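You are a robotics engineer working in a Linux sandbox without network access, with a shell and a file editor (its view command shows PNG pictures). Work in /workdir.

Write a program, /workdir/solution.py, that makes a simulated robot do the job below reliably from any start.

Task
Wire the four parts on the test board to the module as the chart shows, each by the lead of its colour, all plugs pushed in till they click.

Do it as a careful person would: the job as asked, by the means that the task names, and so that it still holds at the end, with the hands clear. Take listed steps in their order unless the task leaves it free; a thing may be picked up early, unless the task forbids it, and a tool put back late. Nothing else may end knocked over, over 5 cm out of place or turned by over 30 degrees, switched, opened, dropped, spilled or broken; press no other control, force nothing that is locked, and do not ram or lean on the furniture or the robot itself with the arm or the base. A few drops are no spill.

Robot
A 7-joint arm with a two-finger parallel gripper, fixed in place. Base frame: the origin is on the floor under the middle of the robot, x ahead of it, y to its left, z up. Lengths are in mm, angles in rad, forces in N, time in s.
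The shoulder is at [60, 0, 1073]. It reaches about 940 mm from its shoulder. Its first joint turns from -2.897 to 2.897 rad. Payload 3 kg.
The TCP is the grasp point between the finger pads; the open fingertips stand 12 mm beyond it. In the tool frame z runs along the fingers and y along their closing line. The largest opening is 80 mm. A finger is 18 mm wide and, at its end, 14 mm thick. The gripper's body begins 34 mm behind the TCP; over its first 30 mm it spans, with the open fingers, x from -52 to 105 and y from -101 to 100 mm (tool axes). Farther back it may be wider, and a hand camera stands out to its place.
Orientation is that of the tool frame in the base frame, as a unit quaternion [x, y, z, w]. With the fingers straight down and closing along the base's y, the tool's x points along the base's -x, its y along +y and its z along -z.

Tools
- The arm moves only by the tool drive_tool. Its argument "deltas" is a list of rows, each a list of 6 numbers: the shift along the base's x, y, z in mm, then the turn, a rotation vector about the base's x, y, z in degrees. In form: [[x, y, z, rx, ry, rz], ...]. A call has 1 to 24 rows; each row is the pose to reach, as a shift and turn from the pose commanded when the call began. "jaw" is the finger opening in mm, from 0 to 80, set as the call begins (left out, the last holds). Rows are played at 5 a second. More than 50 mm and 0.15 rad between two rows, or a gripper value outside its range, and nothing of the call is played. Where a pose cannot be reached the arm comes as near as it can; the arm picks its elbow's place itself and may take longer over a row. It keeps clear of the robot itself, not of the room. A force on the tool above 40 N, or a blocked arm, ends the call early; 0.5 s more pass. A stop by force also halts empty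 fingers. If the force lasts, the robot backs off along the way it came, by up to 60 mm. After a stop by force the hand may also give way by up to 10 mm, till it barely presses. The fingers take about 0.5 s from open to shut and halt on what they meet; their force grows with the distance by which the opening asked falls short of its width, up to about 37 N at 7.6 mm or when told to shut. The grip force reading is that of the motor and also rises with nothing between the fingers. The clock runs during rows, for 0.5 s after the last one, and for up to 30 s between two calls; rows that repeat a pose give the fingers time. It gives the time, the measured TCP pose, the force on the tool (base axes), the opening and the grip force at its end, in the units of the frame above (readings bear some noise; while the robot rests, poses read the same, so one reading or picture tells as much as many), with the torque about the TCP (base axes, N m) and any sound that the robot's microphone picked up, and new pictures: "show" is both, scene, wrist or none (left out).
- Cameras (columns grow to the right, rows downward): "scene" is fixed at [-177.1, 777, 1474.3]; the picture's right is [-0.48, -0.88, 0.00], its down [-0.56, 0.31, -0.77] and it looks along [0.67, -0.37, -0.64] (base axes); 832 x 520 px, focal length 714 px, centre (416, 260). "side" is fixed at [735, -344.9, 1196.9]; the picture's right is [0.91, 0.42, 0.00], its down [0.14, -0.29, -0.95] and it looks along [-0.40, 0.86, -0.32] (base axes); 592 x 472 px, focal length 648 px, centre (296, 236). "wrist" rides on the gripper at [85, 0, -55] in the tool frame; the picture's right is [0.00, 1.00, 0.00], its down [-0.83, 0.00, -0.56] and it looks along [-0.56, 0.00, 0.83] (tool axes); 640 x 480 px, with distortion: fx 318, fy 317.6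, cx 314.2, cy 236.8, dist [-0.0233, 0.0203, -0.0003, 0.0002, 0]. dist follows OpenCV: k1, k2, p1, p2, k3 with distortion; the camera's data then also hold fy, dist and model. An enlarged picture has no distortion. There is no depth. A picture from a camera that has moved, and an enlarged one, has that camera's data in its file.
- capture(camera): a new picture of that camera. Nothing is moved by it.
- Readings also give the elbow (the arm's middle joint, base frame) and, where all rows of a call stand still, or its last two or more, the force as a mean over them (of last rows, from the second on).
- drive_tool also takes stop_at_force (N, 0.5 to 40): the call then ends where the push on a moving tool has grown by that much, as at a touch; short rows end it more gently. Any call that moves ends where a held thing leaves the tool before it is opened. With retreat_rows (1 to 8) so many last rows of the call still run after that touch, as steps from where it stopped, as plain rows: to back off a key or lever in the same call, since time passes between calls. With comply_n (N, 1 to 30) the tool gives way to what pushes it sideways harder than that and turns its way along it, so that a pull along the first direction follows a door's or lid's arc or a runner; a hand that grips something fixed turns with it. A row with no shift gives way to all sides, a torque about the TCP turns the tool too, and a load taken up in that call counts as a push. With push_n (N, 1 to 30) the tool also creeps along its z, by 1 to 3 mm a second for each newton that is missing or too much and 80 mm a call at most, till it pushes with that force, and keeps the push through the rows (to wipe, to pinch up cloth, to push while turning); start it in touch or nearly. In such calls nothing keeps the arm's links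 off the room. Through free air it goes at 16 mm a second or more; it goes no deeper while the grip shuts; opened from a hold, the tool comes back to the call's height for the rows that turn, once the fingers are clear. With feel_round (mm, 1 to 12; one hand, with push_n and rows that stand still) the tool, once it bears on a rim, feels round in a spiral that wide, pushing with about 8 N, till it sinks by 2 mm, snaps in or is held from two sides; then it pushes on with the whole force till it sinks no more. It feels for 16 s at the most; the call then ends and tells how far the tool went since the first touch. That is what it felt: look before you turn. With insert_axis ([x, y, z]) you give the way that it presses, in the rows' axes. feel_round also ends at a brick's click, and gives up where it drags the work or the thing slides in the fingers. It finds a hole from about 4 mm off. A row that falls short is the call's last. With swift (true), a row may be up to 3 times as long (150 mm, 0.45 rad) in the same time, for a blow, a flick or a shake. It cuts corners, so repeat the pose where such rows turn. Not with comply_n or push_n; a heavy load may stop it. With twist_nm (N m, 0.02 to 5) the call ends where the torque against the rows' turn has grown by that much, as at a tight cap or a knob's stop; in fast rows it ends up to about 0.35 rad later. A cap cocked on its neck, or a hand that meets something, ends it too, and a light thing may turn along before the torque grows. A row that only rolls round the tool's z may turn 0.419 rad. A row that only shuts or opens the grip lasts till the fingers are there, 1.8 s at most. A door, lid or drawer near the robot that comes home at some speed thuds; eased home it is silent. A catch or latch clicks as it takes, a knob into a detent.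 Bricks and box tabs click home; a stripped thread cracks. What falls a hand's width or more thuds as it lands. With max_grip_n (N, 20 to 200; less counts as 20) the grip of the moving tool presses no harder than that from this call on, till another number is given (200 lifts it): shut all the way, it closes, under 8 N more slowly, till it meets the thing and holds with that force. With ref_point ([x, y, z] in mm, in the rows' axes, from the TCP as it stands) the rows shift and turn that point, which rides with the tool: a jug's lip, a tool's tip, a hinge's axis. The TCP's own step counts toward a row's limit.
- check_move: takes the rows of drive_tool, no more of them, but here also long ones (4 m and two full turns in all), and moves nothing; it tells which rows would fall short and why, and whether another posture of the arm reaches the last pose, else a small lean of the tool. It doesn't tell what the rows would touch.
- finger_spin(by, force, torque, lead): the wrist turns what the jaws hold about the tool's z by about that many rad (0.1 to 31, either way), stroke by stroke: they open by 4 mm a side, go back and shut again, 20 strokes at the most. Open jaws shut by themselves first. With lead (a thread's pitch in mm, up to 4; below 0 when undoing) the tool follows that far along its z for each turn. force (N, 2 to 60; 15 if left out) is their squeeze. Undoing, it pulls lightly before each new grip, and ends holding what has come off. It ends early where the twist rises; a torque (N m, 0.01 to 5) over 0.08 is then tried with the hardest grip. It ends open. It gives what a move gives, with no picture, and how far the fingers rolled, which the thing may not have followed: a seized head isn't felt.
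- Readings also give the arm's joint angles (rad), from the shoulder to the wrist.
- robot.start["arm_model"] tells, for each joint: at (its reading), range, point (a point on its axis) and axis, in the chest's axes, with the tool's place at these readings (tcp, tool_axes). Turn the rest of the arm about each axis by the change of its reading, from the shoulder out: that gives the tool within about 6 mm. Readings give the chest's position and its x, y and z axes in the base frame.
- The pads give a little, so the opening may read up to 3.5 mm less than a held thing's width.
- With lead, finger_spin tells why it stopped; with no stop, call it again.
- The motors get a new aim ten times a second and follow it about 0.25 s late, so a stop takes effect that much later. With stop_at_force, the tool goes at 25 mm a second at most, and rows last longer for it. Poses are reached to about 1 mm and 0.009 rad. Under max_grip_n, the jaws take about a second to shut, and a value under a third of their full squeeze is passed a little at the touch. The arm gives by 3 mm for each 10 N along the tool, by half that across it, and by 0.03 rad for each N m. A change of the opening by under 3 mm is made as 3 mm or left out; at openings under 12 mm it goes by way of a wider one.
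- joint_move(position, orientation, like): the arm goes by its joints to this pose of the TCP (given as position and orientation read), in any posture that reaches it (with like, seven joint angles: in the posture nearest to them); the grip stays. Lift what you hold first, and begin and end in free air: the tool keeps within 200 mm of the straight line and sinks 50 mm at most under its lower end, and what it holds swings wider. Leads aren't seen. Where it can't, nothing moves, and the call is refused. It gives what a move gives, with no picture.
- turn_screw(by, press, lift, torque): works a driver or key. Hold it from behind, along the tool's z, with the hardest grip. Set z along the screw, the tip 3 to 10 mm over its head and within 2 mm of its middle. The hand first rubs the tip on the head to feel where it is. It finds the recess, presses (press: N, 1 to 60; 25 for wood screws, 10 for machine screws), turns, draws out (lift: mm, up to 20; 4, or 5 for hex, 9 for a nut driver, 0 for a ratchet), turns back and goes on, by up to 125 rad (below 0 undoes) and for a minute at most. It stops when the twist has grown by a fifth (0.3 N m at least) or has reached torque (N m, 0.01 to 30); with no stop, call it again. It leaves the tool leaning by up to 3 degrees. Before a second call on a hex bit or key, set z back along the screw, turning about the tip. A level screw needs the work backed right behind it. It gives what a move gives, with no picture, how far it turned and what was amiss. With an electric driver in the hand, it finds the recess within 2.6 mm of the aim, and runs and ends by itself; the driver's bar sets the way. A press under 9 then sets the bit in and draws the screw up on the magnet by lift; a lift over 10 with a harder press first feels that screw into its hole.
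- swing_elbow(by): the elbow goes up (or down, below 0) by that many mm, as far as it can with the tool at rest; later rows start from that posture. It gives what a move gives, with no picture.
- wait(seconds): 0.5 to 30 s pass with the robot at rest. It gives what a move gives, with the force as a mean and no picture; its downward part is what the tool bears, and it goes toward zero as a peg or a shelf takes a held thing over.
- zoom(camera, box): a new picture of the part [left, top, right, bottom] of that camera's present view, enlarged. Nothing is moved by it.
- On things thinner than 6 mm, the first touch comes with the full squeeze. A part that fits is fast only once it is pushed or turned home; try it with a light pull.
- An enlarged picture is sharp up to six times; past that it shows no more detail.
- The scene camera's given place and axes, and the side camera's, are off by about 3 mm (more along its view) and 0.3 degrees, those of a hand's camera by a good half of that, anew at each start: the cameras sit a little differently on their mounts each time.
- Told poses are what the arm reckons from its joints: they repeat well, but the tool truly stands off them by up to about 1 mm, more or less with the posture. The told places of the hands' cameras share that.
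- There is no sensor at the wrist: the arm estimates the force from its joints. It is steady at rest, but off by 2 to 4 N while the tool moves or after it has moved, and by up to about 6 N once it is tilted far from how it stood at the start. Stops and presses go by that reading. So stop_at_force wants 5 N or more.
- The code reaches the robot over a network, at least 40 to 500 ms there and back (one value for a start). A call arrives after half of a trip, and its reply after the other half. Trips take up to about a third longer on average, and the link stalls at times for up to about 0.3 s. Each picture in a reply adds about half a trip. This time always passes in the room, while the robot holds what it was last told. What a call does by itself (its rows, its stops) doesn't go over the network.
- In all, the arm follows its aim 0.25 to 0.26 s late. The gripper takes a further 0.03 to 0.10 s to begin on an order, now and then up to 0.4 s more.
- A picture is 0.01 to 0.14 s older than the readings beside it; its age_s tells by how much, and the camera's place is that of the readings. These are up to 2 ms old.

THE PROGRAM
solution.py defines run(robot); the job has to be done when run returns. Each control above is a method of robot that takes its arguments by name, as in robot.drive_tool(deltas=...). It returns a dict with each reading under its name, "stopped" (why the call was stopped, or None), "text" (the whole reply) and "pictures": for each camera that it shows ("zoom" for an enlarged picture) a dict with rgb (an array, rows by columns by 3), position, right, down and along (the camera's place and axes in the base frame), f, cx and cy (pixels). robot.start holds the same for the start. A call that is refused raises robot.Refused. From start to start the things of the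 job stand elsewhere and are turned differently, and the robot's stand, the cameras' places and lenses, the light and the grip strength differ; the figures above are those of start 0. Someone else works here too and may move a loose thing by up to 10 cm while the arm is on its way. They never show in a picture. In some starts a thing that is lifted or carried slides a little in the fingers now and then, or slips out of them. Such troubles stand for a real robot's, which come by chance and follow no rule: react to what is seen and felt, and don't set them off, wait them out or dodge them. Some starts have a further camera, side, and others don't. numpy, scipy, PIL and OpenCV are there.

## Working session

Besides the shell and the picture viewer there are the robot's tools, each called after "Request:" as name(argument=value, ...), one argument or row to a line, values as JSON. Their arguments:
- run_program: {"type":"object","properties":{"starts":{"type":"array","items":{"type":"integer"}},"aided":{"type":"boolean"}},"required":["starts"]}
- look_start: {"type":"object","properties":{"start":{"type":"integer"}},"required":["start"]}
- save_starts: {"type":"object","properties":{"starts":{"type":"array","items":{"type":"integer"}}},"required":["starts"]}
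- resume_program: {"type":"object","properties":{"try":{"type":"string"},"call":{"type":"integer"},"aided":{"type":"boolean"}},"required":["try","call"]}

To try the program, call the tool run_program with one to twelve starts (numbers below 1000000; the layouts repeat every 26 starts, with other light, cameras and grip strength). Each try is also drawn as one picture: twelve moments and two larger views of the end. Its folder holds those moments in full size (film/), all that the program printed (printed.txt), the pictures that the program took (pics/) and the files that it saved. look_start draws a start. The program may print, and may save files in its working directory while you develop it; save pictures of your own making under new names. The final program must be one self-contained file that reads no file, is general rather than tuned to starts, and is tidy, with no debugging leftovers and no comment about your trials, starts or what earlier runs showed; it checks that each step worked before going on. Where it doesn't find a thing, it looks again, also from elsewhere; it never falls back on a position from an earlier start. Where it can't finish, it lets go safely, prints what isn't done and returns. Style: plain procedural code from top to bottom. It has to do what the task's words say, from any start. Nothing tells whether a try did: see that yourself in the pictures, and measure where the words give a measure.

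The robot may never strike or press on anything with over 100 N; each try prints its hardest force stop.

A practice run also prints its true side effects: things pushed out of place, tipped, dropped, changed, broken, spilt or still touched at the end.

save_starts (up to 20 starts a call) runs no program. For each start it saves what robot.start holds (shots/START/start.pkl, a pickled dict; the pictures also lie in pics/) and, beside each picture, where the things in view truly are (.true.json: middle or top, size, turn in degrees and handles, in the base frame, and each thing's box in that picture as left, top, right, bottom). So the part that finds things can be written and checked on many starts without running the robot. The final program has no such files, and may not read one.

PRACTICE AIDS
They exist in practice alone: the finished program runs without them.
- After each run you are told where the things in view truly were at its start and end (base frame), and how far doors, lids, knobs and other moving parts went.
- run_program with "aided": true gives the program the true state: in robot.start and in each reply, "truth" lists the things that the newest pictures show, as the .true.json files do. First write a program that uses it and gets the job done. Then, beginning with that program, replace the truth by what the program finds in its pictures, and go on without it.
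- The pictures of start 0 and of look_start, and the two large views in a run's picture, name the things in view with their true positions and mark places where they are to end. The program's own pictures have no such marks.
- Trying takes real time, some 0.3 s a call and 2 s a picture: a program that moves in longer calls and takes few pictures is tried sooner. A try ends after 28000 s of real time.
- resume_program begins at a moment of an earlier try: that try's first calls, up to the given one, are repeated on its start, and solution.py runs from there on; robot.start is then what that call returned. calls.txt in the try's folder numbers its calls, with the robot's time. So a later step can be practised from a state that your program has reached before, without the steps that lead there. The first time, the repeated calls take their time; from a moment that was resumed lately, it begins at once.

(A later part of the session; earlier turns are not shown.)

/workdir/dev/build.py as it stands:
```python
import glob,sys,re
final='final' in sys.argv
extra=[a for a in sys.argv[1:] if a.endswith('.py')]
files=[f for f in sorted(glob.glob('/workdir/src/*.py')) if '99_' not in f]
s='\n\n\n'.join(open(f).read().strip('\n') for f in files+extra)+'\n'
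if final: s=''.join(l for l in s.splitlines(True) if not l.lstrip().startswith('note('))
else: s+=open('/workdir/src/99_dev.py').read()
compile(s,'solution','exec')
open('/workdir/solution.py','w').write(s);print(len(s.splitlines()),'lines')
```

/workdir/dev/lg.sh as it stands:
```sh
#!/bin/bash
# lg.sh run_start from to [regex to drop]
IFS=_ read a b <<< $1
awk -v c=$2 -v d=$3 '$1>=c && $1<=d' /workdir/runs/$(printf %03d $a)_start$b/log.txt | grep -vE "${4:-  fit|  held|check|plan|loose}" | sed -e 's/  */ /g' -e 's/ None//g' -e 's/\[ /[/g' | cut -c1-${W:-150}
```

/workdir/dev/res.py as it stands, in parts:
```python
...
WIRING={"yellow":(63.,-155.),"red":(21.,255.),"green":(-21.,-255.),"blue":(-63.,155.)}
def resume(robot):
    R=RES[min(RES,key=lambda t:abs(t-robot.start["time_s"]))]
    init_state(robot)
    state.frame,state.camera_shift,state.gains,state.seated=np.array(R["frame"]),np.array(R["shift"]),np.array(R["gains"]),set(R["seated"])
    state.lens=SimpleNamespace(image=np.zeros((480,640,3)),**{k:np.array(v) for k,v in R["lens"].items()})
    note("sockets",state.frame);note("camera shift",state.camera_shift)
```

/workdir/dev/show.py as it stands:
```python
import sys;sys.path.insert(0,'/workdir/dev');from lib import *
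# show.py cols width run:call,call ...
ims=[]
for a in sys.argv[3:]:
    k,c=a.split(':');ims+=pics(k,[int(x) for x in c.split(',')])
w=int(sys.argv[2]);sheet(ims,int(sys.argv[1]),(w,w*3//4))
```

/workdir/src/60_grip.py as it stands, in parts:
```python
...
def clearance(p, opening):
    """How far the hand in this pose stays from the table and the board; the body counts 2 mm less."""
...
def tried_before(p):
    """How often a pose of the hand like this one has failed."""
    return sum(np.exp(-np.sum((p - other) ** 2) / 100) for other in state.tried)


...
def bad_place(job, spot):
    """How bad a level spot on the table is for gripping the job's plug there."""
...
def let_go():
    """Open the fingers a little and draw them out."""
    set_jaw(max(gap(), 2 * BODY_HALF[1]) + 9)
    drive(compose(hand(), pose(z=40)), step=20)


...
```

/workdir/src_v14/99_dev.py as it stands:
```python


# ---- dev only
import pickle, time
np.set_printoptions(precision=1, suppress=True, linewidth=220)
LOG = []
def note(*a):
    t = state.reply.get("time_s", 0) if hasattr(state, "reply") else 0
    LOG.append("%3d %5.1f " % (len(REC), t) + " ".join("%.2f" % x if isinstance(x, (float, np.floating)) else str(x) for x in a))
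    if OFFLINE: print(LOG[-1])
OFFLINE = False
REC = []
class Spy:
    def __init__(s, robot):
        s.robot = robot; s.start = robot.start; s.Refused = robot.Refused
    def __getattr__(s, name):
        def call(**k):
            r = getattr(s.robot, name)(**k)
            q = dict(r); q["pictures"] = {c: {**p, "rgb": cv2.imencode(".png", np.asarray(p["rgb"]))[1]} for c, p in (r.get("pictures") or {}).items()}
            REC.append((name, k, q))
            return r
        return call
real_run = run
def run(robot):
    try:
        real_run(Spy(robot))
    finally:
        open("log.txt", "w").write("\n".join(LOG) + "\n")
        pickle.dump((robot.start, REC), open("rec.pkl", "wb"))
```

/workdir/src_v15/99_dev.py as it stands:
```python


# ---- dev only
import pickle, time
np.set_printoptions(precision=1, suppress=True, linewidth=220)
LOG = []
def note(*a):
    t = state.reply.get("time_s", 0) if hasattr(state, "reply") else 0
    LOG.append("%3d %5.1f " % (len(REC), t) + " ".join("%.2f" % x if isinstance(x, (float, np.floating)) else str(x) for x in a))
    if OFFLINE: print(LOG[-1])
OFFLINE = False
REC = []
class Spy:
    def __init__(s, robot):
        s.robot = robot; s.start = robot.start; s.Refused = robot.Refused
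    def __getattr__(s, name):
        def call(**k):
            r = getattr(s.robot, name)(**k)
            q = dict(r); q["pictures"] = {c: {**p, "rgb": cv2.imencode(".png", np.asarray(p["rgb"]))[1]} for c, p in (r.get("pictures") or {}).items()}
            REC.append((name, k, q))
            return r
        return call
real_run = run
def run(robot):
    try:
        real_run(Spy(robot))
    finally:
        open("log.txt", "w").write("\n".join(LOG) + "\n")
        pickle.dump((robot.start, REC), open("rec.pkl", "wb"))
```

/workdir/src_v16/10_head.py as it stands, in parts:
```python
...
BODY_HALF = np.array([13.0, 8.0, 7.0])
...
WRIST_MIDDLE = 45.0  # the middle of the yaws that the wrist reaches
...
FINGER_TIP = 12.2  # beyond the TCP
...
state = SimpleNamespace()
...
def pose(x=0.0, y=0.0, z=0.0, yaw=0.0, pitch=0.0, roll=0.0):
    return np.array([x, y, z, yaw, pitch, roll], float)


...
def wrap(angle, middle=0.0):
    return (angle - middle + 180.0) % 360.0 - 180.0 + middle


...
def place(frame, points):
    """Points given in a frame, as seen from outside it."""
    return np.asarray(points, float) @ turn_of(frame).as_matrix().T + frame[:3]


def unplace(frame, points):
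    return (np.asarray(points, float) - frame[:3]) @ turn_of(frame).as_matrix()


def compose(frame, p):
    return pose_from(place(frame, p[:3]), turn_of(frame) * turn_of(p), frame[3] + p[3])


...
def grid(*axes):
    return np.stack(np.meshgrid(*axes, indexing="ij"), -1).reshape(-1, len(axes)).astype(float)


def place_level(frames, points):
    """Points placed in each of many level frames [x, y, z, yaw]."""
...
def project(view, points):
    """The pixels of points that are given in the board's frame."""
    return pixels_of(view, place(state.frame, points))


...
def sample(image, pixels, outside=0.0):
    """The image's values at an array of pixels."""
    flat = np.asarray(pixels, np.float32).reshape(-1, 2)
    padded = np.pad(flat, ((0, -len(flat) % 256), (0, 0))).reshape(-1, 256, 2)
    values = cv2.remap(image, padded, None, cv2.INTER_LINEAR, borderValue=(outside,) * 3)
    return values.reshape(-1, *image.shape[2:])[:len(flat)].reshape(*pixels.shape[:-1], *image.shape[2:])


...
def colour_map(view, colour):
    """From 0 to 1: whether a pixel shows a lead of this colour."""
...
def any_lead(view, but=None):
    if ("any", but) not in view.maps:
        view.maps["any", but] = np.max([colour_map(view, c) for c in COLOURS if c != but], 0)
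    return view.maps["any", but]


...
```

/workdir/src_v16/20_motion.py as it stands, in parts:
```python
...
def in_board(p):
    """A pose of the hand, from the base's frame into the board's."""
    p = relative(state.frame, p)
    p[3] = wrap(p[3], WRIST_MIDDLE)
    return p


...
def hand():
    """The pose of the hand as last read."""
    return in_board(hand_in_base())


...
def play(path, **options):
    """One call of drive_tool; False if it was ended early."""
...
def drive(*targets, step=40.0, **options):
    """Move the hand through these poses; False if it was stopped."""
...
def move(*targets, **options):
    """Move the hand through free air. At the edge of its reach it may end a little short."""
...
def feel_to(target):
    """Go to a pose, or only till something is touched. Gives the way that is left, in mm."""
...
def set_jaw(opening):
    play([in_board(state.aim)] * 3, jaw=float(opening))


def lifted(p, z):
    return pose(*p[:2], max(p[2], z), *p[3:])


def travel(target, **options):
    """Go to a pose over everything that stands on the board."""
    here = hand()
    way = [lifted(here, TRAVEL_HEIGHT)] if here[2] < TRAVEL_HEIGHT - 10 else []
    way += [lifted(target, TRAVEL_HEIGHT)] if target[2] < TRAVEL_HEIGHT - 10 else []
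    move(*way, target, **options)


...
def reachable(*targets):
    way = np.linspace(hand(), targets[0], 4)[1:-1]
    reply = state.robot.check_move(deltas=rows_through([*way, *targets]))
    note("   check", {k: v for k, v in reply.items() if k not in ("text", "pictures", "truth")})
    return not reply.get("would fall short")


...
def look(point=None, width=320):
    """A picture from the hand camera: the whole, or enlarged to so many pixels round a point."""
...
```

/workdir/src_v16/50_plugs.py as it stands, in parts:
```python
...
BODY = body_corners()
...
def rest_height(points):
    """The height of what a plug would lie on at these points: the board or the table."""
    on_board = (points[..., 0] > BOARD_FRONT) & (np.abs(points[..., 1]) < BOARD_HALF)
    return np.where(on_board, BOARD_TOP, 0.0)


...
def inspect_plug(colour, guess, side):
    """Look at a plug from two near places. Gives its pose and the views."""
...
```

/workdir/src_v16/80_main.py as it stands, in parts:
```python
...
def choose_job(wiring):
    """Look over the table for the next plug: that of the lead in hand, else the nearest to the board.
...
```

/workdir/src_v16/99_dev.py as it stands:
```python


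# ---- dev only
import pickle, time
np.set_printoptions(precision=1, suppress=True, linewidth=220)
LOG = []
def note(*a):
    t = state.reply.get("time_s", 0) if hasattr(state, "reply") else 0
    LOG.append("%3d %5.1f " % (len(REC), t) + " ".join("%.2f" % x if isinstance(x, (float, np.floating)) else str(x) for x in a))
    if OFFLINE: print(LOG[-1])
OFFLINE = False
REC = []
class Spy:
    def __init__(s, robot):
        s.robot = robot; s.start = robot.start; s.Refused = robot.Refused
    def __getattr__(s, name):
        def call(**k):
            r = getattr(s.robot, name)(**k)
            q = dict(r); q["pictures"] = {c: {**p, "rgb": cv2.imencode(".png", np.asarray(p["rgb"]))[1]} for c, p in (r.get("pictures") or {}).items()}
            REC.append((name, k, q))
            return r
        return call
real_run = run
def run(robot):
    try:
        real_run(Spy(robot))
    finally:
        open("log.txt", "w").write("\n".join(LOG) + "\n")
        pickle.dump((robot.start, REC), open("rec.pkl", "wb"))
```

```bash
cd /workdir && grep -n "NUDGE" -c /dev/null; for k in 41_78 40_79 41_83 41_88 41_82 41_85; do f=runs/0${k%_*}_start${k#*_}/log.txt; echo == $k; grep -E " plug (red|green|blue|yellow) \[|EV nudge|clicked True" $f | grep -B1 "EV nudge" | grep " plug " | cut -c1-100; done; sed -n 66,70p runs/041_start78/calls.txt | cut -c1-150
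```

```text
0
== 41_78
 68 105.0 plug red [-52.4  12.6   7.1 -69.   -0.2  -1. ] for 21.00
 79 124.7 plug red [-51.7  34.1   7.  -71.7  -0.5  -1.9] for 21.00
 92 146.3 plug red [-51.7  52.3   7.2 -71.2  -0.1  -0.6] for 21.00
108 171.3 plug red [-52.7  72.4   6.9 -67.9  -1.2  -2.5] for 21.00
119 190.3 plug red [-52.5  92.2   7.  -68.8  -0.3  -0.7] for 21.00
130 210.1 plug red [-53.1 111.9   7.3 -67.6  -0.   -0.8] for 21.00
457 684.0 plug red [-80.7  29.5   7.9 -41.5  12.5 -80.5] for 21.00
498 753.4 plug red [-81.2  41.9   7.5 -35.7   2.4  -0.1] for 21.00
== 40_79
100 181.3 plug green [-48.8 -15.    4.9  90.3  -3.3   4.1] for -21.00
128 226.5 plug green [-47.5 -38.    7.   90.    0.    0.1] for -21.00
140 249.3 plug green [-48.4 -37.    4.8  89.4  -2.6   4.9] for -21.00
153 275.4 plug green [-49.1 -80.9   7.3  82.3   0.3  -0.2] for -21.00
166 299.1 plug green [-49.4 -80.2   5.6  82.   -2.8   4.9] for -21.00
== 41_83
 46  70.9 plug green [ -14.3 -225.    21.5  -63.9    0.8  -16.6] for -255.00
 57  90.4 plug green [   0.4 -205.5   23.   -37.8    0.1  -20.2] for -255.00
104 165.1 plug green [  -8.2 -189.7   19.8  -51.7   -0.9   -8.5] for -255.00
131 214.9 plug green [ -10.4 -148.3   23.   -78.8   18.8   -2.5] for -255.00
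192 311.1 plug red [-39.9 151.9  20.9  74.6  -1.4  21.5] for 255.00
390 620.0 plug green [ -23.2 -100.8   22.7  -44.5    0.4  -19.8] for -21.00
403 642.0 plug green [ -37.9 -147.8   21.   -85.9    0.9  -17.8] for -21.00
414 663.9 plug green [ -30.9 -131.6   21.6  -81.9   -0.1  -18.1] for -21.00
426 687.1 plug green [ -50.7 -141.4    9.2  -96.2   -0.8  -32.4] for -21.00
437 710.0 plug green [ -49.2 -117.9   10.4  -90.1    0.3  -31.1] for -21.00
== 41_88
 93 171.1 plug green [ -52.9 -188.5    9.7  -64.3   -0.2   72.8] for -255.00
104 193.8 plug green [ -54.9 -166.1   10.4  -52.8   -3.8   63.9] for -255.00
== 41_82
154 251.9 plug green [ -62.7 -211.7    9.9  -89.1   -0.2  -32.3] for -255.00
== 41_85
 35  52.8 plug green [-18.7 -99.8  18.   55.8   0.4   0.1] for -255.00
66 103.3 s zoom
67 105.0 s drive_tool
68 105.2 s zoom
69 107.4 s check_move
70 110.3 s drive_tool
```

```bash
cd /workdir && for k in 041_start78:60:64 040_start79:92:96 041_start83:418:423 041_start88:86:90 041_start82:147:151; do IFS=: read r a b <<<$k; echo == $r; sed -n ${a},${b}p runs/$r/calls.txt | cut -c1-60 | tr '\n' ';'; echo; done; grep -n "clicked True" runs/041_start83/log.txt | cut -c1-20 | tr '\n' ' '; grep -E " socket -?[0-9]" runs/041_start83/log.txt | sed -n 1,30p | cut -c1-80
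```

```text
== 041_start78
60 94.7 s drive_tool;61 96.2 s drive_tool;62 97.4 s drive_tool;63 99.5 s drive_tool;64 99.7 s capture;
== 040_start79
92 168.3 s drive_tool;93 169.8 s drive_tool;94 172.4 s drive_tool;95 174.2 s joint_move;96 174.5 s capture;
== 041_start83
418 676.2 s drive_tool;419 677.4 s drive_tool;420 679.8 s drive_tool;421 681.4 s joint_move;422 681.5 s capture;423 685.4 s drive_tool;
== 041_start88
86 159.8 s drive_tool;87 162.5 s drive_tool;88 164.4 s joint_move;89 164.8 s capture;90 168.5 s drive_tool;
== 041_start82
147 240.9 s drive_tool;148 243.3 s drive_tool;149 245.2 s joint_move;150 245.4 s capture;151 249.8 s drive_tool;
205: 95 153.9 pushed 391:183 299.4 pushed 511:259 429.4 pushed 539:279 459.5 pushed 567:299 490.1 pushed 594:319 518.9 pushed 644:339 552.2 pushed 1098:460 754.8 pushe 1290:512 826.7 pushe 1321:533 857.6 pushe 368 599.8 socket -155.00 [ 0.2  0.2 -0.  -1.2  0.1 -0.8] 0.85
370 601.5 socket -63.00 [ 0.7 -0.   0.2  0.5 -0.1 -0.1] 0.52
372 603.1 socket -21.00 [ 3.1  0.   0.   0.  -0.1 -0. ] 0.04
372 603.1 socket -21.00 [ 3.  -1.8  0.   8.  -0.1 -0. ] 0.04
372 603.1 socket -21.00 [ 3.2  1.8  0.  -8.  -0.1  0. ] 0.04
374 604.5 socket -21.00 [ 1.  -0.1  0.  -0.2 -0.   0. ] 0.03
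374 604.5 socket -21.00 [ 0.9 -1.6 -0.   8.6  0.  -0. ] 0.01
374 604.5 socket -21.00 [ 1.6  1.8  0.  -7.9 -0.  -0. ] 0.04
376 606.1 socket -21.00 [ 1.1  0.1  0.   0.4 -0.   0. ] 0.04
376 606.1 socket -21.00 [ 1.8 -2.1  0.   7.4 -0.  -0.1] 0.08
376 606.1 socket -21.00 [ 0.7  1.6 -0.  -8.5  0.   0. ] 0.02
378 607.7 socket 21.00 [ 0.4  0.5  0.  -0.5 -0.  -0.1] 0.70
380 609.2 socket 63.00 [ 0.3 -0.   0.1  0.1 -0.  -0.3] 0.74
382 610.9 socket 155.00 [ 0.1 -0.8 -0.1  2.9  0.   0. ] 0.84
384 612.8 socket 255.00 [-0.1 -0.1 -0.1  1.   0.   0. ] 0.85
465 760.4 socket -155.00 [0. 0. 0. 0. 0. 0.] 0.00
465 760.4 socket -155.00 [ 0.1 -1.8  0.   8.   0.   0. ] 0.00
465 760.4 socket -155.00 [ 0.1  1.8  0.  -8.   0.   0. ] 0.00
467 761.8 socket -155.00 [ 2.   0.   0.   0.5 -0.  -0.2] 0.04
467 761.8 socket -155.00 [ 1.7 -1.8  0.   7.9 -0.   0. ] 0.02
467 761.8 socket -155.00 [ 1.6  1.8  0.  -8.  -0.  -0. ] 0.01
469 763.4 socket -155.00 [ 2.1 -0.   0.  -0.  -0.   0. ] 0.01
469 763.4 socket -155.00 [ 0.1 -1.8  0.   8.   0.   0. ] 0.00
469 763.4 socket -155.00 [ 0.1  1.8  0.  -8.   0.   0. ] 0.00
471 765.4 socket -63.00 [-0.2  1.  -0.  -3.6 -0.  -0.2] 0.62
473 766.9 socket -21.00 [-0.7  0.1  0.2 -1.6  0.   0.3] 0.76
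475 768.4 socket 21.00 [ 0.2  0.1  0.1 -0.5 -0.1 -0.2] 0.73
477 769.9 socket 63.00 [ 0.1  0.1  0.1 -0.2  0.1 -0.3] 0.73
479 772.4 socket 155.00 [ 0.4 -1.  -0.   2.8  0.   0. ] 0.84
481 774.9 socket 255.00 [ 0.1 -0.5 -0.1  1.2 -0.  -0. ] 0.85
```

```bash
cd /workdir && W=200 dev/lg.sh 41_83 342 360 'check|  fit|plan|  held' | head -40; python3 dev/show.py 2 560 41_83:345,347,349,351
```

```text
342 556.2 play 4 {} -> [-24. 153.6 89.8 -0.6 -10.1 2. ] F [-0.8 -0.3 -0.9] gap 25.40 
343 558.6 play 9 {'jaw': 80.0} -> [-119.9 -0.2 300.2 -0. 19.9 0.1] F [2. 1.7 -0.6] gap 79.20 
344 560.6 POSTURE [1.7 0.5 -1.1 1.7 0.4 1.6 -0.2] -> [1.197, 0.319, -0.396, 1.702, 0.129, 1.494, -0.016] [-120.2 -0.6 300.5 -0.2 19.8 0. ]
345 560.6 loose green []
346 562.9 play 7 {'jaw': 80.0} -> [-89.9 200.9 259.9 0.3 15.2 0.1] F [0.3 -1.1 0.8] gap 79.20 
347 562.9 loose green [(array([-76., -50., 7., -165.]), 0.71), (array([-22.7, -63.7, 22. , -45. ]), 0.88)]
348 566.3 play 11 {'jaw': 60.0} -> [-23. -141.3 121.6 -45.1 -0. -0.1] F [0. -0.4 0.9] gap 60.20 
350 568.0 play 4 {'jaw': 60.0} -> [-24.4 -61.2 96.4 -45. 0. -0.1] F [1.1 -2. 1.4] gap 60.20 
351 568.0 plug green [-12.3 -20.8 42.2 0.1 1.4 -0.3] for -255.00
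352 568.0 grip [-16.5 -20.8 50.2 0.1 -8.6 -0.3] 21.50 [3. 0. -8.5 0. 10. 0. ] 1 crowd 0
353 575.6 play 8 {'jaw': 21.5} -> [-20.8 -20.4 78.4 0.4 -8.5 -0.4] F [-0.5 -2.1 -1. ] gap 21.40 
354 578.1 play 9 {'stop_at_force': 9} -> [-16.2 -20.7 49.8 0.2 -8.4 -0.4] F [1.2 -0.5 0.5] gap 21.40 
355 579.5 play 3 {'jaw': 0.0} -> [-16.2 -20.7 49.9 0.2 -8.5 -0.4] F [1.2 -0.6 0.7] gap 15.40 
356 581.2 play 5 {} -> [-21.4 -21.1 95.4 -0.2 0.1 0.3] F [-0.6 0.4 -1.2] gap 14.90 pop 
357 584.4 play 13 {} -> [-43.8 -254.6 49.8 -0. -10.1 0.1] F [0.4 0.1 -0.4] gap 14.90 
358 584.4 TROUBLE the plug is not seen in the fingers
358 584.4 lay down at [-120. -194.6 20. -20. 0. 0. ]
359 589.8 play 9 {} -> [-120.1 -194.5 35. -19.9 0. -0.1] F [-0.4 -0.4 0.9] gap 14.90 
360 590.9 play 5 {'stop_at_force': 9} -> [-120.2 -194.4 32.9 -19.9 0. -0.1] F [-1.6 -0.9 1. ] gap 14.90 stopped in row 2: the force on the tool changed by as much as was aske 
```

View /workdir/view/m.png

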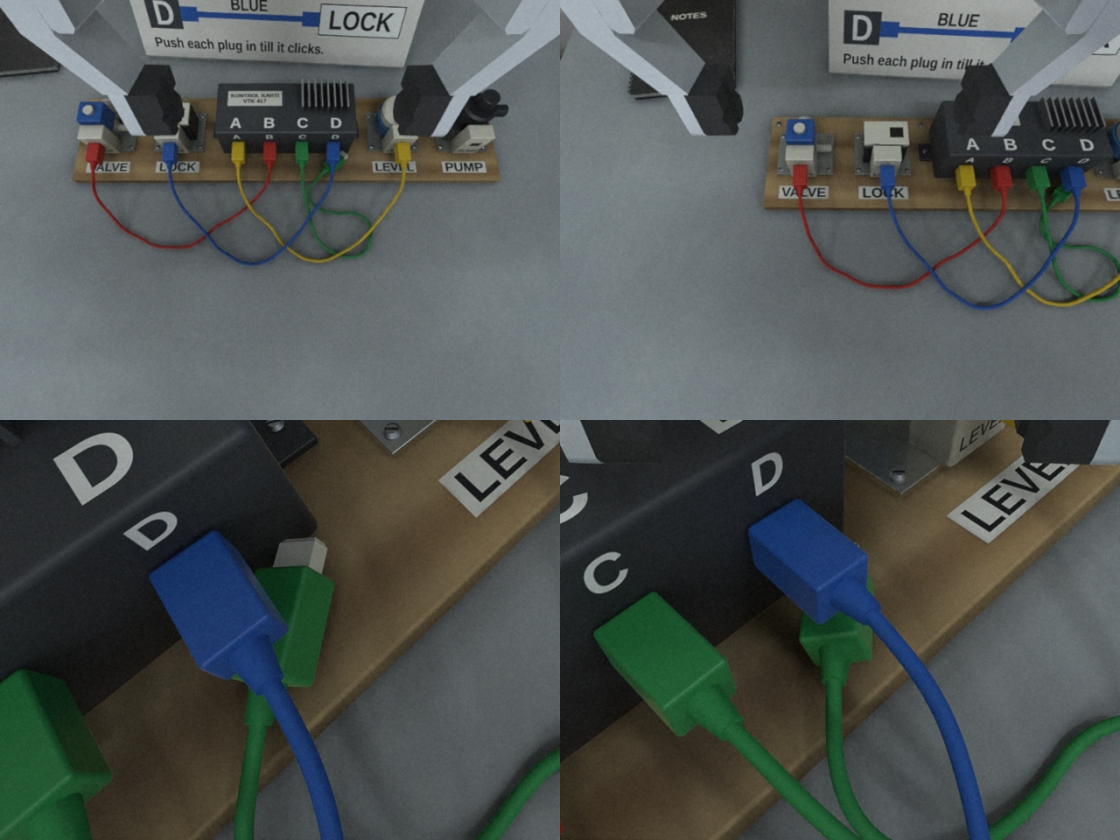

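```bash
cd /workdir && python3 dev/mkres.py 41_78:63:255 40_79:95:255,21,-255 41_83:421:255,21,63,-63,155,-155 41_88:88:255,21 41_82:149:255,21,-21 && cat > dev/e15.py <<'E'
def drag_test(job):
    job.plug, views = inspect_plug(job.colour, job.plug, side=1)
    plug = job.plug
    note("plug", job.colour, plug, "for", job.y)
    floor = rest_height(plug)
    top = place(plug, BODY)[:, 2].max()
    face = place(pose(*plug[:2], 0, plug[3]), grid(range(-12, 13, 2), range(-6, 7, 2), [0]))
    best = None
    for dx, dy, yaw in itertools.product(range(-12, 13, 2), range(-12, 13, 2), range(-90, 181, 15)):
        start = pose(plug[0] + dx, plug[1] + dy, floor + 13.5 + FINGER_TIP, yaw)
        x, y, _ = unplace(start, face).T
        cover = ((np.abs(x) < 8) & (np.abs(y) < 12)).mean()
        cost = -cover + 0.002 * np.hypot(dx, dy) + abs(yaw) / 2000
        if (best is None or cost < best[0]) and clearance(start, 0) > 1:
            best = cost, start
    cost, start = best
    note("drag from", start, cost, top)
    start[2] = top + FINGER_TIP
    move(lifted(start, hand()[2]), start + pose(z=15), jaw=0.0)
    move(start + pose(z=1), step=5)
    play([in_board(state.aim)] * 8, push_n=7)
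    look(plug[:3], 300)
    drive(hand() + pose(x=-45), step=4, push_n=7)
    look(plug[:3], 300)
    move(hand() + pose(z=40))
def run(robot):
    resume(robot)
    state.lead = "red" if state.seated == {255.} else "green"
    drag_test(choose_job(WIRING))
    job = choose_job(WIRING)
    note("plug", job.colour, inspect_plug(job.colour, job.plug, side=1)[0], "for", job.y)
E
python3 dev/build.py dev/res.py dev/e15.py
```

```text
1460 lines
```

Request:
resume_program(
  try="runs/041_start78",
  call=63,
)

```text
start 78: the program ran to its end; ended at 127 s after 19 calls; force stops 1, the hardest at 40 N; side effects: none; picture: runs/042_start78/film.png
truly, at the start (base frame, mm): red lead middle [307.0, 546.0, 744.0]; red plug middle [410.0, 511.0, 747.0], turned -122.0 degrees; red plug middle [384.0, 469.0, 747.0], turned -122.0 degrees; blue lead middle [472.0, 282.0, 744.0]; blue plug middle [377.0, 336.0, 747.0], turned 71.0 degrees; blue plug middle [363.0, 288.0, 747.0], turned 74.0 degrees; yellow lead middle [243.0, 509.0, 744.0]; yellow plug middle [317.0, 429.0, 747.0], turned -152.0 degrees; yellow plug middle [273.0, 404.0, 747.0], turned -150.0 degrees; green lead middle [532.0, 302.0, 743.0]; green plug middle [490.0, 402.0, 747.0], turned 35.0 degrees; green plug middle [449.0, 372.0, 747.0], turned 38.0 degrees
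truly, at the end (base frame, mm): red lead middle [288.0, 585.0, 753.0]; red plug middle [291.0, 722.0, 782.0], turned -44.0 degrees; red plug middle [434.0, 521.0, 747.0], turned -111.0 degrees; blue lead middle [472.0, 282.0, 744.0]; blue plug middle [377.0, 336.0, 747.0], turned 71.0 degrees; blue plug middle [363.0, 288.0, 747.0], turned 74.0 degrees; yellow lead middle [243.0, 509.0, 744.0]; yellow plug middle [317.0, 429.0, 747.0], turned -150.0 degrees; yellow plug middle [273.0, 404.0, 747.0], turned -150.0 degrees; green lead middle [532.0, 302.0, 743.0]; green plug middle [490.0, 402.0, 747.0], turned 35.0 degrees; green plug middle [449.0, 372.0, 747.0], turned 38.0 degrees; wiring chart middle [593.0, 806.0, 873.0], turned -37.0 degrees
```

Request:
resume_program(
  try="runs/040_start79",
  call=95,
)

```text
start 79: the program ran to its end; ended at 207 s after 19 calls; force stops 0; side effects: none; picture: runs/043_start79/film.png
truly, at the start (base frame, mm): red lead middle [246.0, 537.0, 744.0]; red plug middle [355.0, 537.0, 747.0], turned -104.0 degrees; red plug middle [343.0, 489.0, 747.0], turned -103.0 degrees; blue lead middle [447.0, 274.0, 743.0]; blue plug middle [356.0, 335.0, 747.0], turned 69.0 degrees; blue plug middle [338.0, 288.0, 747.0], turned 69.0 degrees; yellow lead middle [228.0, 517.0, 745.0]; yellow plug middle [295.0, 431.0, 747.0], turned -153.0 degrees; yellow plug middle [251.0, 411.0, 747.0], turned -155.0 degrees; green lead middle [574.0, 327.0, 743.0]; green plug middle [484.0, 392.0, 747.0], turned 75.0 degrees; green plug middle [471.0, 344.0, 747.0], turned 75.0 degrees
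truly, at the end (base frame, mm): red lead middle [347.0, 545.0, 762.0]; red plug middle [326.0, 687.0, 782.0], turned -44.0 degrees; red plug middle [492.0, 522.0, 782.0], turned -45.0 degrees; blue lead middle [447.0, 274.0, 743.0]; blue plug middle [356.0, 335.0, 747.0], turned 69.0 degrees; blue plug middle [338.0, 288.0, 747.0], turned 69.0 degrees; yellow lead middle [254.0, 527.0, 744.0]; yellow plug middle [301.0, 441.0, 747.0], turned 170.0 degrees; yellow plug middle [250.0, 413.0, 747.0], turned -157.0 degrees; green lead middle [559.0, 330.0, 759.0]; green plug middle [687.0, 327.0, 782.0], turned -45.0 degrees; green plug middle [493.0, 470.0, 747.0], turned 44.0 degrees; wiring chart middle [737.0, 645.0, 873.0], turned -55.0 degrees
```

Request:
resume_program(
  try="runs/041_start88",
  call=88,
)

```text
start 88: the program ran to its end; ended at 198 s after 19 calls; force stops 0; side effects: none; picture: runs/044_start88/film.png
truly, at the start (base frame, mm): red lead middle [281.0, 497.0, 743.0]; red plug middle [385.0, 463.0, 747.0], turned -121.0 degrees; red plug middle [359.0, 420.0, 747.0], turned -121.0 degrees; blue lead middle [457.0, 121.0, 743.0]; blue plug middle [427.0, 226.0, 747.0], turned 29.0 degrees; blue plug middle [383.0, 202.0, 747.0], turned 29.0 degrees; yellow lead middle [190.0, 437.0, 743.0]; yellow plug middle [297.0, 418.0, 747.0], turned -113.0 degrees; yellow plug middle [278.0, 372.0, 747.0], turned -113.0 degrees; green lead middle [503.0, 293.0, 743.0]; green plug middle [445.0, 385.0, 747.0], turned 46.0 degrees; green plug middle [410.0, 349.0, 747.0], turned 46.0 degrees
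truly, at the end (base frame, mm): red lead middle [347.0, 474.0, 761.0]; red plug middle [326.0, 617.0, 782.0], turned -45.0 degrees; red plug middle [492.0, 451.0, 782.0], turned -45.0 degrees; blue lead middle [457.0, 121.0, 743.0]; blue plug middle [427.0, 226.0, 747.0], turned 29.0 degrees; blue plug middle [383.0, 202.0, 747.0], turned 29.0 degrees; yellow lead middle [190.0, 437.0, 743.0]; yellow plug middle [297.0, 418.0, 747.0], turned -113.0 degrees; yellow plug middle [278.0, 372.0, 747.0], turned -113.0 degrees; green lead middle [515.0, 276.0, 748.0]; green plug middle [613.0, 272.0, 751.0], turned 70.0 degrees; green plug middle [400.0, 325.0, 747.0], turned -108.0 degrees; wiring chart middle [597.0, 679.0, 873.0], turned -40.0 degrees; insulating tape middle [1015.0, 350.0, 749.0], turned -45.0 degrees
```

Request:
resume_program(
  try="runs/041_start82",
  call=149,
)

```text
start 82: the program ran to its end; ended at 277 s after 19 calls; force stops 0; side effects: none; picture: runs/045_start82/film.png
truly, at the start (base frame, mm): red lead middle [347.0, 544.0, 744.0]; red plug middle [433.0, 477.0, 747.0], turned -141.0 degrees; red plug middle [394.0, 445.0, 747.0], turned -142.0 degrees; blue lead middle [569.0, 180.0, 743.0]; blue plug middle [492.0, 258.0, 747.0], turned 58.0 degrees; blue plug middle [465.0, 215.0, 747.0], turned 58.0 degrees; yellow lead middle [363.0, 461.0, 743.0]; yellow plug middle [445.0, 389.0, 747.0], turned -147.0 degrees; yellow plug middle [404.0, 360.0, 747.0], turned -145.0 degrees; green lead middle [603.0, 280.0, 743.0]; green plug middle [534.0, 364.0, 747.0], turned 53.0 degrees; green plug middle [504.0, 324.0, 747.0], turned 53.0 degrees
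truly, at the end (base frame, mm): red lead middle [382.0, 510.0, 761.0]; red plug middle [362.0, 652.0, 782.0], turned -44.0 degrees; red plug middle [527.0, 487.0, 782.0], turned -45.0 degrees; blue lead middle [569.0, 180.0, 743.0]; blue plug middle [492.0, 258.0, 747.0], turned 58.0 degrees; blue plug middle [465.0, 215.0, 747.0], turned 58.0 degrees; yellow lead middle [365.0, 462.0, 743.0]; yellow plug middle [445.0, 389.0, 747.0], turned -147.0 degrees; yellow plug middle [404.0, 360.0, 747.0], turned -144.0 degrees; green lead middle [549.0, 337.0, 756.0]; green plug middle [642.0, 295.0, 751.0], turned -143.0 degrees; green plug middle [557.0, 457.0, 782.0], turned -45.0 degrees; wiring chart middle [714.0, 711.0, 873.0], turned -44.0 degrees; insulating tape middle [1050.0, 386.0, 749.0], turned -45.0 degrees
```

```bash
cd /workdir && for k in 42_78 43_79 44_88 45_82; do echo == $k; W=170 dev/lg.sh $k 5 30 'check|  fit|plan|  held|loose' | grep -E "plug|drag|push_n|jaw': 0" ; done
```

```text
== 42_78
 6 106.3 plug red [-52.6 12.2 6.6 -70.3 0.2 -2.1] for 21.00
 6 106.3 drag from [-56.6 12.2 25.7 0. 0. 0. ] -0.74 13.93
 7 111.6 play 13 {'jaw': 0.0} -> [-56.4 12.2 41.4 -0.2 -0. -0.3] F [-1.1 1.1 0.4] gap 0.00 
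 9 115.3 play 8 {'push_n': 7} -> [-56.6 12. 26.3 -0.2 0. -0.1] F [-3. 0.2 6.4] gap 0.00 
 11 117.1 play 13 {'push_n': 7} -> [-68.8 12.8 26.2 -0.3 -0.4 -0.2] F [-1.9 0.8 2. ] gap 0.10 stopped in row 5: the force on the tool passed its limit at 40 N (the 
 19 126.5 plug red [-54.5 11.9 7.5 -66.6 -0.9 -3.5] for 21.00
== 43_79
 6 182.3 plug green [-48.1 -15.7 7. 90.3 0.7 -0.1] for -21.00
 6 182.3 drag from [-56.1 -15.7 25.7 0. 0. 0. ] -0.45 14.11
 7 187.1 play 15 {'jaw': 0.0} -> [-55.6 -15.3 41.7 0.1 0.1 0.3] F [2. 0.3 0.1] gap 0.00 
 9 191.2 play 8 {'push_n': 7} -> [-55.9 -15.7 25.8 0.1 0. 0.3] F [-2.2 -0.2 8.3] gap 0.00 
 11 195.2 play 13 {'push_n': 7} -> [-97.4 -15.8 12.1 0.2 -0.4 0.2] F [7.9 -0. 7.9] gap 0.00 
 19 206.3 plug green [-48.6 -16.1 7.4 88.7 0.7 -0.6] for -21.00
== 44_88
 6 172.9 plug green [-53. -188.4 9.6 -64.2 0.3 73. ] for -255.00
 6 172.9 drag from [-55. -188.4 25.7 0. 0. 0. ] -0.81 19.03
 7 176.8 play 10 {'jaw': 0.0} -> [-55.1 -188.4 46.1 0. 0.1 0.1] F [0.6 -0.3 -0.5] gap 0.00 
 9 181.1 play 8 {'push_n': 7} -> [-55.5 -189.2 31.2 -0.1 0. 0. ] F [-4. 0.3 7. ] gap 0.00 
 11 185.2 play 13 {'push_n': 7} -> [-100.5 -189.6 15.2 -0.1 -0. 0.1] F [0.9 0.2 -1. ] gap 0.00 
 19 197.2 plug green [-54.1 -190.8 10.7 -65. 0.5 54.8] for -255.00
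== 45_82
 6 253.1 plug green [-62.6 -212. 9.6 -89. -0.5 -32.5] for -255.00
 6 253.1 drag from [-62.6 -212. 25.7 0. 0. 0. ] -0.93 19.38
 7 257.7 play 16 {'jaw': 0.0} -> [-63. -212.5 46.5 0. -0. 0.1] F [0.1 0.1 0.9] gap 0.00 
 9 261.6 play 8 {'push_n': 7} -> [-62.6 -212.2 32.1 -0.1 -0.1 -0. ] F [-1.3 1.1 7.6] gap 0.00 
 11 265.3 play 13 {'push_n': 7} -> [-107.8 -212.2 15.6 0. -0. 0.1] F [0.6 -0.4 0.4] gap 0.00 
 19 276.9 plug green [-66. -195.1 10.3 -97.9 -0.1 -45.5] for -255.00
```

```bash
cd /workdir && cp -r src src_v17 && python3 - <<'E'
def sub(f,a,b):
    s=open(f).read(); assert s.count(a)==1,(f,a,s.count(a)); open(f,'w').write(s.replace(a,b))
s=open('src/60_grip.py').read().rstrip('\n')
s+='''


def trace_cord(job):
    """Level poses along the cord from the job's plug on, as the overview shows it; each points away from the plug."""
    view = job.overview
    image = np.maximum(colour_map(view, job.colour), 0.5 * any_lead(view))
    spots = [compose(pose(*job.plug[:4]), pose(-20, yaw=180))]
    for _ in range(30):
        frames = spots[-1][:4] + grid([0], [0], [0], range(-36, 37, 4))
        ahead = place_level(frames, grid(range(2, 17, 2), [-1, 0, 1], [0]))
        shown = sample(image, project(view, ahead)).mean(1)
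        if shown.max() < 0.3:
            break
        spots.append(compose(pose(*frames[np.argmax(shown - np.linspace(-0.3, 0.3, len(shown)) ** 2)]), pose(5)))
    return spots[4:]


def tow(job):
    """Pinch a plug's cord where there is room, and draw the plug out of its corner by it. False if there is none."""
    options = []
    for i, spot in enumerate(trace_cord(job)):
        for aside, yaw in itertools.product((0, 4, -4), (0, 180)):
            start = compose(pose(*spot[:2], rest_height(spot) + FINGER_TIP + 0.5, spot[3]), pose(y=aside, yaw=yaw))
            start[3] = wrap(start[3], WRIST_MIDDLE)
            if abs(start[3] - WRIST_MIDDLE) < 150 and clearance(start, 18) > 0.5:
                under = project(job.overview, place(start, grid(range(-12, 13), range(-24, 25), [8 - FINGER_TIP])))
                crowd = sample(any_lead(job.overview), under).sum() + 3 * sample(any_lead(job.overview, job.colour), under).sum()
                options.append((crowd / 10 + i + abs(aside) + abs(yaw - 180) / 90 + 10 * tried_before(start), start, spot))
    for _, start, spot in sorted(options, key=lambda option: option[0])[:4]:
        level = pose(*job.plug[:2], BODY_HALF[2], job.plug[3])
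        shift = min((pose(*s) for s in grid(range(-90, -29, 15), range(-60, 61, 15))),
                    key=lambda s: bad_place(job, level + s) + np.linalg.norm(s[:3] - place(pose(yaw=spot[3]), [50, 0, 0])) / 5)
        end = pose(*start[:2], FINGER_TIP + 8, start[3]) + shift
        if reachable(start + pose(z=40), start, end):
            note("EV tow", _, start, end)
            state.tried.append(start)
            state.laid.append(level + shift)
            travel(start + pose(z=28), jaw=18.0)
            if feel_to(start) < 3:
                set_jaw(0)
                if feel_to(start + pose(z=8)) < 3:
                    feel_to(lifted(end, start[2] + 8))
            let_go()
            return True
    return False
'''
open('src/60_grip.py','w').write(s)
E
python3 dev/mkres.py 41_78:63:255 40_79:95:255,21,-255 41_83:344:255,21,63,-63,155,-155,-21 41_88:88:255,21 41_82:149:255,21,-21 41_83:421:255,21,63,-63,155,-155 && cat > dev/e15.py <<'E'
def run(robot):
    resume(robot)
    state.lead = "red" if state.seated == {255.} else "green"
    job = choose_job(WIRING)
    if len(state.seated) < 7:
        job.plug, views = inspect_plug(job.colour, job.plug, side=1)
    note("plug", job.colour, job.plug, "for", job.y)
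    note("cord", np.array(trace_cord(job))[::3, [0, 1, 3]].round().tolist())
    tow(job)
    job = choose_job(WIRING)
    note("plug", job.colour, inspect_plug(job.colour, job.plug, side=1)[0], "for", job.y)
E
python3 dev/build.py dev/res.py dev/e15.py
```

```text
1485 lines
```

Request:
resume_program(
  try="runs/041_start78",
  call=63,
)

```text
start 78: the program ran to its end; ended at 132 s after 20 calls; force stops 0; side effects: none; picture: runs/046_start78/film.png
truly, at the start (base frame, mm): red lead middle [307.0, 546.0, 744.0]; red plug middle [410.0, 511.0, 747.0], turned -122.0 degrees; red plug middle [384.0, 469.0, 747.0], turned -122.0 degrees; blue lead middle [472.0, 282.0, 744.0]; blue plug middle [377.0, 336.0, 747.0], turned 71.0 degrees; blue plug middle [363.0, 288.0, 747.0], turned 74.0 degrees; yellow lead middle [243.0, 509.0, 744.0]; yellow plug middle [317.0, 429.0, 747.0], turned -152.0 degrees; yellow plug middle [273.0, 404.0, 747.0], turned -150.0 degrees; green lead middle [532.0, 302.0, 743.0]; green plug middle [490.0, 402.0, 747.0], turned 35.0 degrees; green plug middle [449.0, 372.0, 747.0], turned 38.0 degrees
truly, at the end (base frame, mm): red lead middle [247.0, 586.0, 754.0]; red plug middle [291.0, 722.0, 782.0], turned -44.0 degrees; red plug middle [376.0, 520.0, 747.0], turned -95.0 degrees; blue lead middle [472.0, 282.0, 744.0]; blue plug middle [377.0, 336.0, 747.0], turned 71.0 degrees; blue plug middle [363.0, 288.0, 747.0], turned 74.0 degrees; yellow lead middle [241.0, 508.0, 744.0]; yellow plug middle [316.0, 429.0, 747.0], turned -147.0 degrees; yellow plug middle [273.0, 404.0, 747.0], turned -150.0 degrees; green lead middle [532.0, 302.0, 743.0]; green plug middle [490.0, 402.0, 747.0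], turned 35.0 degrees; green plug middle [449.0, 372.0, 747.0], turned 38.0 degrees; wiring chart middle [593.0, 806.0, 873.0], turned -37.0 degrees
```

Request:
resume_program(
  try="runs/040_start79",
  call=95,
)

```text
start 79: the program ran to its end; ended at 210 s after 20 calls; force stops 0; side effects: none; picture: runs/047_start79/film.png
truly, at the start (base frame, mm): red lead middle [246.0, 537.0, 744.0]; red plug middle [355.0, 537.0, 747.0], turned -104.0 degrees; red plug middle [343.0, 489.0, 747.0], turned -103.0 degrees; blue lead middle [447.0, 274.0, 743.0]; blue plug middle [356.0, 335.0, 747.0], turned 69.0 degrees; blue plug middle [338.0, 288.0, 747.0], turned 69.0 degrees; yellow lead middle [228.0, 517.0, 745.0]; yellow plug middle [295.0, 431.0, 747.0], turned -153.0 degrees; yellow plug middle [251.0, 411.0, 747.0], turned -155.0 degrees; green lead middle [574.0, 327.0, 743.0]; green plug middle [484.0, 392.0, 747.0], turned 75.0 degrees; green plug middle [471.0, 344.0, 747.0], turned 75.0 degrees
truly, at the end (base frame, mm): red lead middle [347.0, 545.0, 762.0]; red plug middle [326.0, 687.0, 782.0], turned -44.0 degrees; red plug middle [492.0, 522.0, 782.0], turned -45.0 degrees; blue lead middle [447.0, 274.0, 743.0]; blue plug middle [356.0, 335.0, 747.0], turned 69.0 degrees; blue plug middle [338.0, 288.0, 747.0], turned 69.0 degrees; yellow lead middle [254.0, 527.0, 744.0]; yellow plug middle [301.0, 441.0, 747.0], turned 170.0 degrees; yellow plug middle [250.0, 413.0, 747.0], turned -157.0 degrees; green lead middle [557.0, 290.0, 762.0]; green plug middle [687.0, 327.0, 782.0], turned -45.0 degrees; green plug middle [504.0, 418.0, 747.0], turned 19.0 degrees; wiring chart middle [737.0, 645.0, 873.0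], turned -55.0 degrees
```

Request:
resume_program(
  try="runs/041_start88",
  call=88,
)

```text
start 88: the program ran to its end; ended at 195 s after 18 calls; force stops 0; side effects: none; picture: runs/048_start88/film.png
truly, at the start (base frame, mm): red lead middle [281.0, 497.0, 743.0]; red plug middle [385.0, 463.0, 747.0], turned -121.0 degrees; red plug middle [359.0, 420.0, 747.0], turned -121.0 degrees; blue lead middle [457.0, 121.0, 743.0]; blue plug middle [427.0, 226.0, 747.0], turned 29.0 degrees; blue plug middle [383.0, 202.0, 747.0], turned 29.0 degrees; yellow lead middle [190.0, 437.0, 743.0]; yellow plug middle [297.0, 418.0, 747.0], turned -113.0 degrees; yellow plug middle [278.0, 372.0, 747.0], turned -113.0 degrees; green lead middle [503.0, 293.0, 743.0]; green plug middle [445.0, 385.0, 747.0], turned 46.0 degrees; green plug middle [410.0, 349.0, 747.0], turned 46.0 degrees
truly, at the end (base frame, mm): red lead middle [347.0, 474.0, 761.0]; red plug middle [326.0, 617.0, 782.0], turned -45.0 degrees; red plug middle [492.0, 451.0, 782.0], turned -45.0 degrees; blue lead middle [457.0, 121.0, 743.0]; blue plug middle [427.0, 226.0, 747.0], turned 29.0 degrees; blue plug middle [383.0, 202.0, 747.0], turned 29.0 degrees; yellow lead middle [190.0, 437.0, 743.0]; yellow plug middle [297.0, 418.0, 747.0], turned -113.0 degrees; yellow plug middle [278.0, 372.0, 747.0], turned -113.0 degrees; green lead middle [515.0, 274.0, 748.0]; green plug middle [612.0, 275.0, 750.0], turned 71.0 degrees; green plug middle [400.0, 325.0, 747.0], turned -108.0 degrees; wiring chart middle [597.0, 679.0, 873.0], turned -40.0 degrees; insulating tape middle [1015.0, 350.0, 749.0], turned -45.0 degrees
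```

Request:
resume_program(
  try="runs/041_start82",
  call=149,
)

```text
start 82: the program ran to its end; ended at 279 s after 20 calls; force stops 0; side effects: none; picture: runs/049_start82/film.png
truly, at the start (base frame, mm): red lead middle [347.0, 544.0, 744.0]; red plug middle [433.0, 477.0, 747.0], turned -141.0 degrees; red plug middle [394.0, 445.0, 747.0], turned -142.0 degrees; blue lead middle [569.0, 180.0, 743.0]; blue plug middle [492.0, 258.0, 747.0], turned 58.0 degrees; blue plug middle [465.0, 215.0, 747.0], turned 58.0 degrees; yellow lead middle [363.0, 461.0, 743.0]; yellow plug middle [445.0, 389.0, 747.0], turned -147.0 degrees; yellow plug middle [404.0, 360.0, 747.0], turned -145.0 degrees; green lead middle [603.0, 280.0, 743.0]; green plug middle [534.0, 364.0, 747.0], turned 53.0 degrees; green plug middle [504.0, 324.0, 747.0], turned 53.0 degrees
truly, at the end (base frame, mm): red lead middle [382.0, 510.0, 761.0]; red plug middle [362.0, 652.0, 782.0], turned -44.0 degrees; red plug middle [527.0, 487.0, 782.0], turned -45.0 degrees; blue lead middle [569.0, 180.0, 743.0]; blue plug middle [492.0, 258.0, 747.0], turned 58.0 degrees; blue plug middle [465.0, 215.0, 747.0], turned 58.0 degrees; yellow lead middle [365.0, 462.0, 743.0]; yellow plug middle [445.0, 389.0, 747.0], turned -147.0 degrees; yellow plug middle [404.0, 360.0, 747.0], turned -144.0 degrees; green lead middle [522.0, 334.0, 755.0]; green plug middle [626.0, 292.0, 749.0], turned -124.0 degrees; green plug middle [557.0, 457.0, 782.0], turned -45.0 degrees; wiring chart middle [714.0, 711.0, 873.0], turned -44.0 degrees; insulating tape middle [1050.0, 386.0, 749.0], turned -45.0 degrees
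```

Request:
resume_program(
  try="runs/041_start83",
  call=344,
)

```text
start 83: the program ran to its end; ended at 589 s after 21 calls; force stops 0; side effects: none; picture: runs/050_start83/film.png
truly, at the start (base frame, mm): red lead middle [354.0, 525.0, 743.0]; red plug middle [448.0, 469.0, 747.0], turned -135.0 degrees; red plug middle [413.0, 433.0, 747.0], turned -135.0 degrees; blue lead middle [458.0, 197.0, 743.0]; blue plug middle [417.0, 298.0, 747.0], turned 35.0 degrees; blue plug middle [376.0, 269.0, 747.0], turned 35.0 degrees; yellow lead middle [236.0, 464.0, 743.0]; yellow plug middle [334.0, 417.0, 747.0], turned -129.0 degrees; yellow plug middle [303.0, 378.0, 747.0], turned -129.0 degrees; green lead middle [563.0, 314.0, 743.0]; green plug middle [515.0, 412.0, 747.0], turned 40.0 degrees; green plug middle [476.0, 380.0, 747.0], turned 40.0 degrees
truly, at the end (base frame, mm): red lead middle [345.0, 552.0, 760.0]; red plug middle [326.0, 687.0, 782.0], turned -44.0 degrees; red plug middle [492.0, 522.0, 782.0], turned -45.0 degrees; blue lead middle [409.0, 475.0, 764.0]; blue plug middle [550.0, 463.0, 782.0], turned -48.0 degrees; blue plug middle [397.0, 616.0, 782.0], turned -42.0 degrees; yellow lead middle [475.0, 411.0, 763.0]; yellow plug middle [462.0, 552.0, 782.0], turned -45.0 degrees; yellow plug middle [616.0, 398.0, 782.0], turned -46.0 degrees; green lead middle [485.0, 400.0, 753.0]; green plug middle [551.0, 453.0, 761.0], turned -85.0 degrees; green plug middle [522.0, 489.0, 781.0], turned -37.0 degrees; wiring chart middle [694.0, 714.0, 873.0], turned -48.0 degrees
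```

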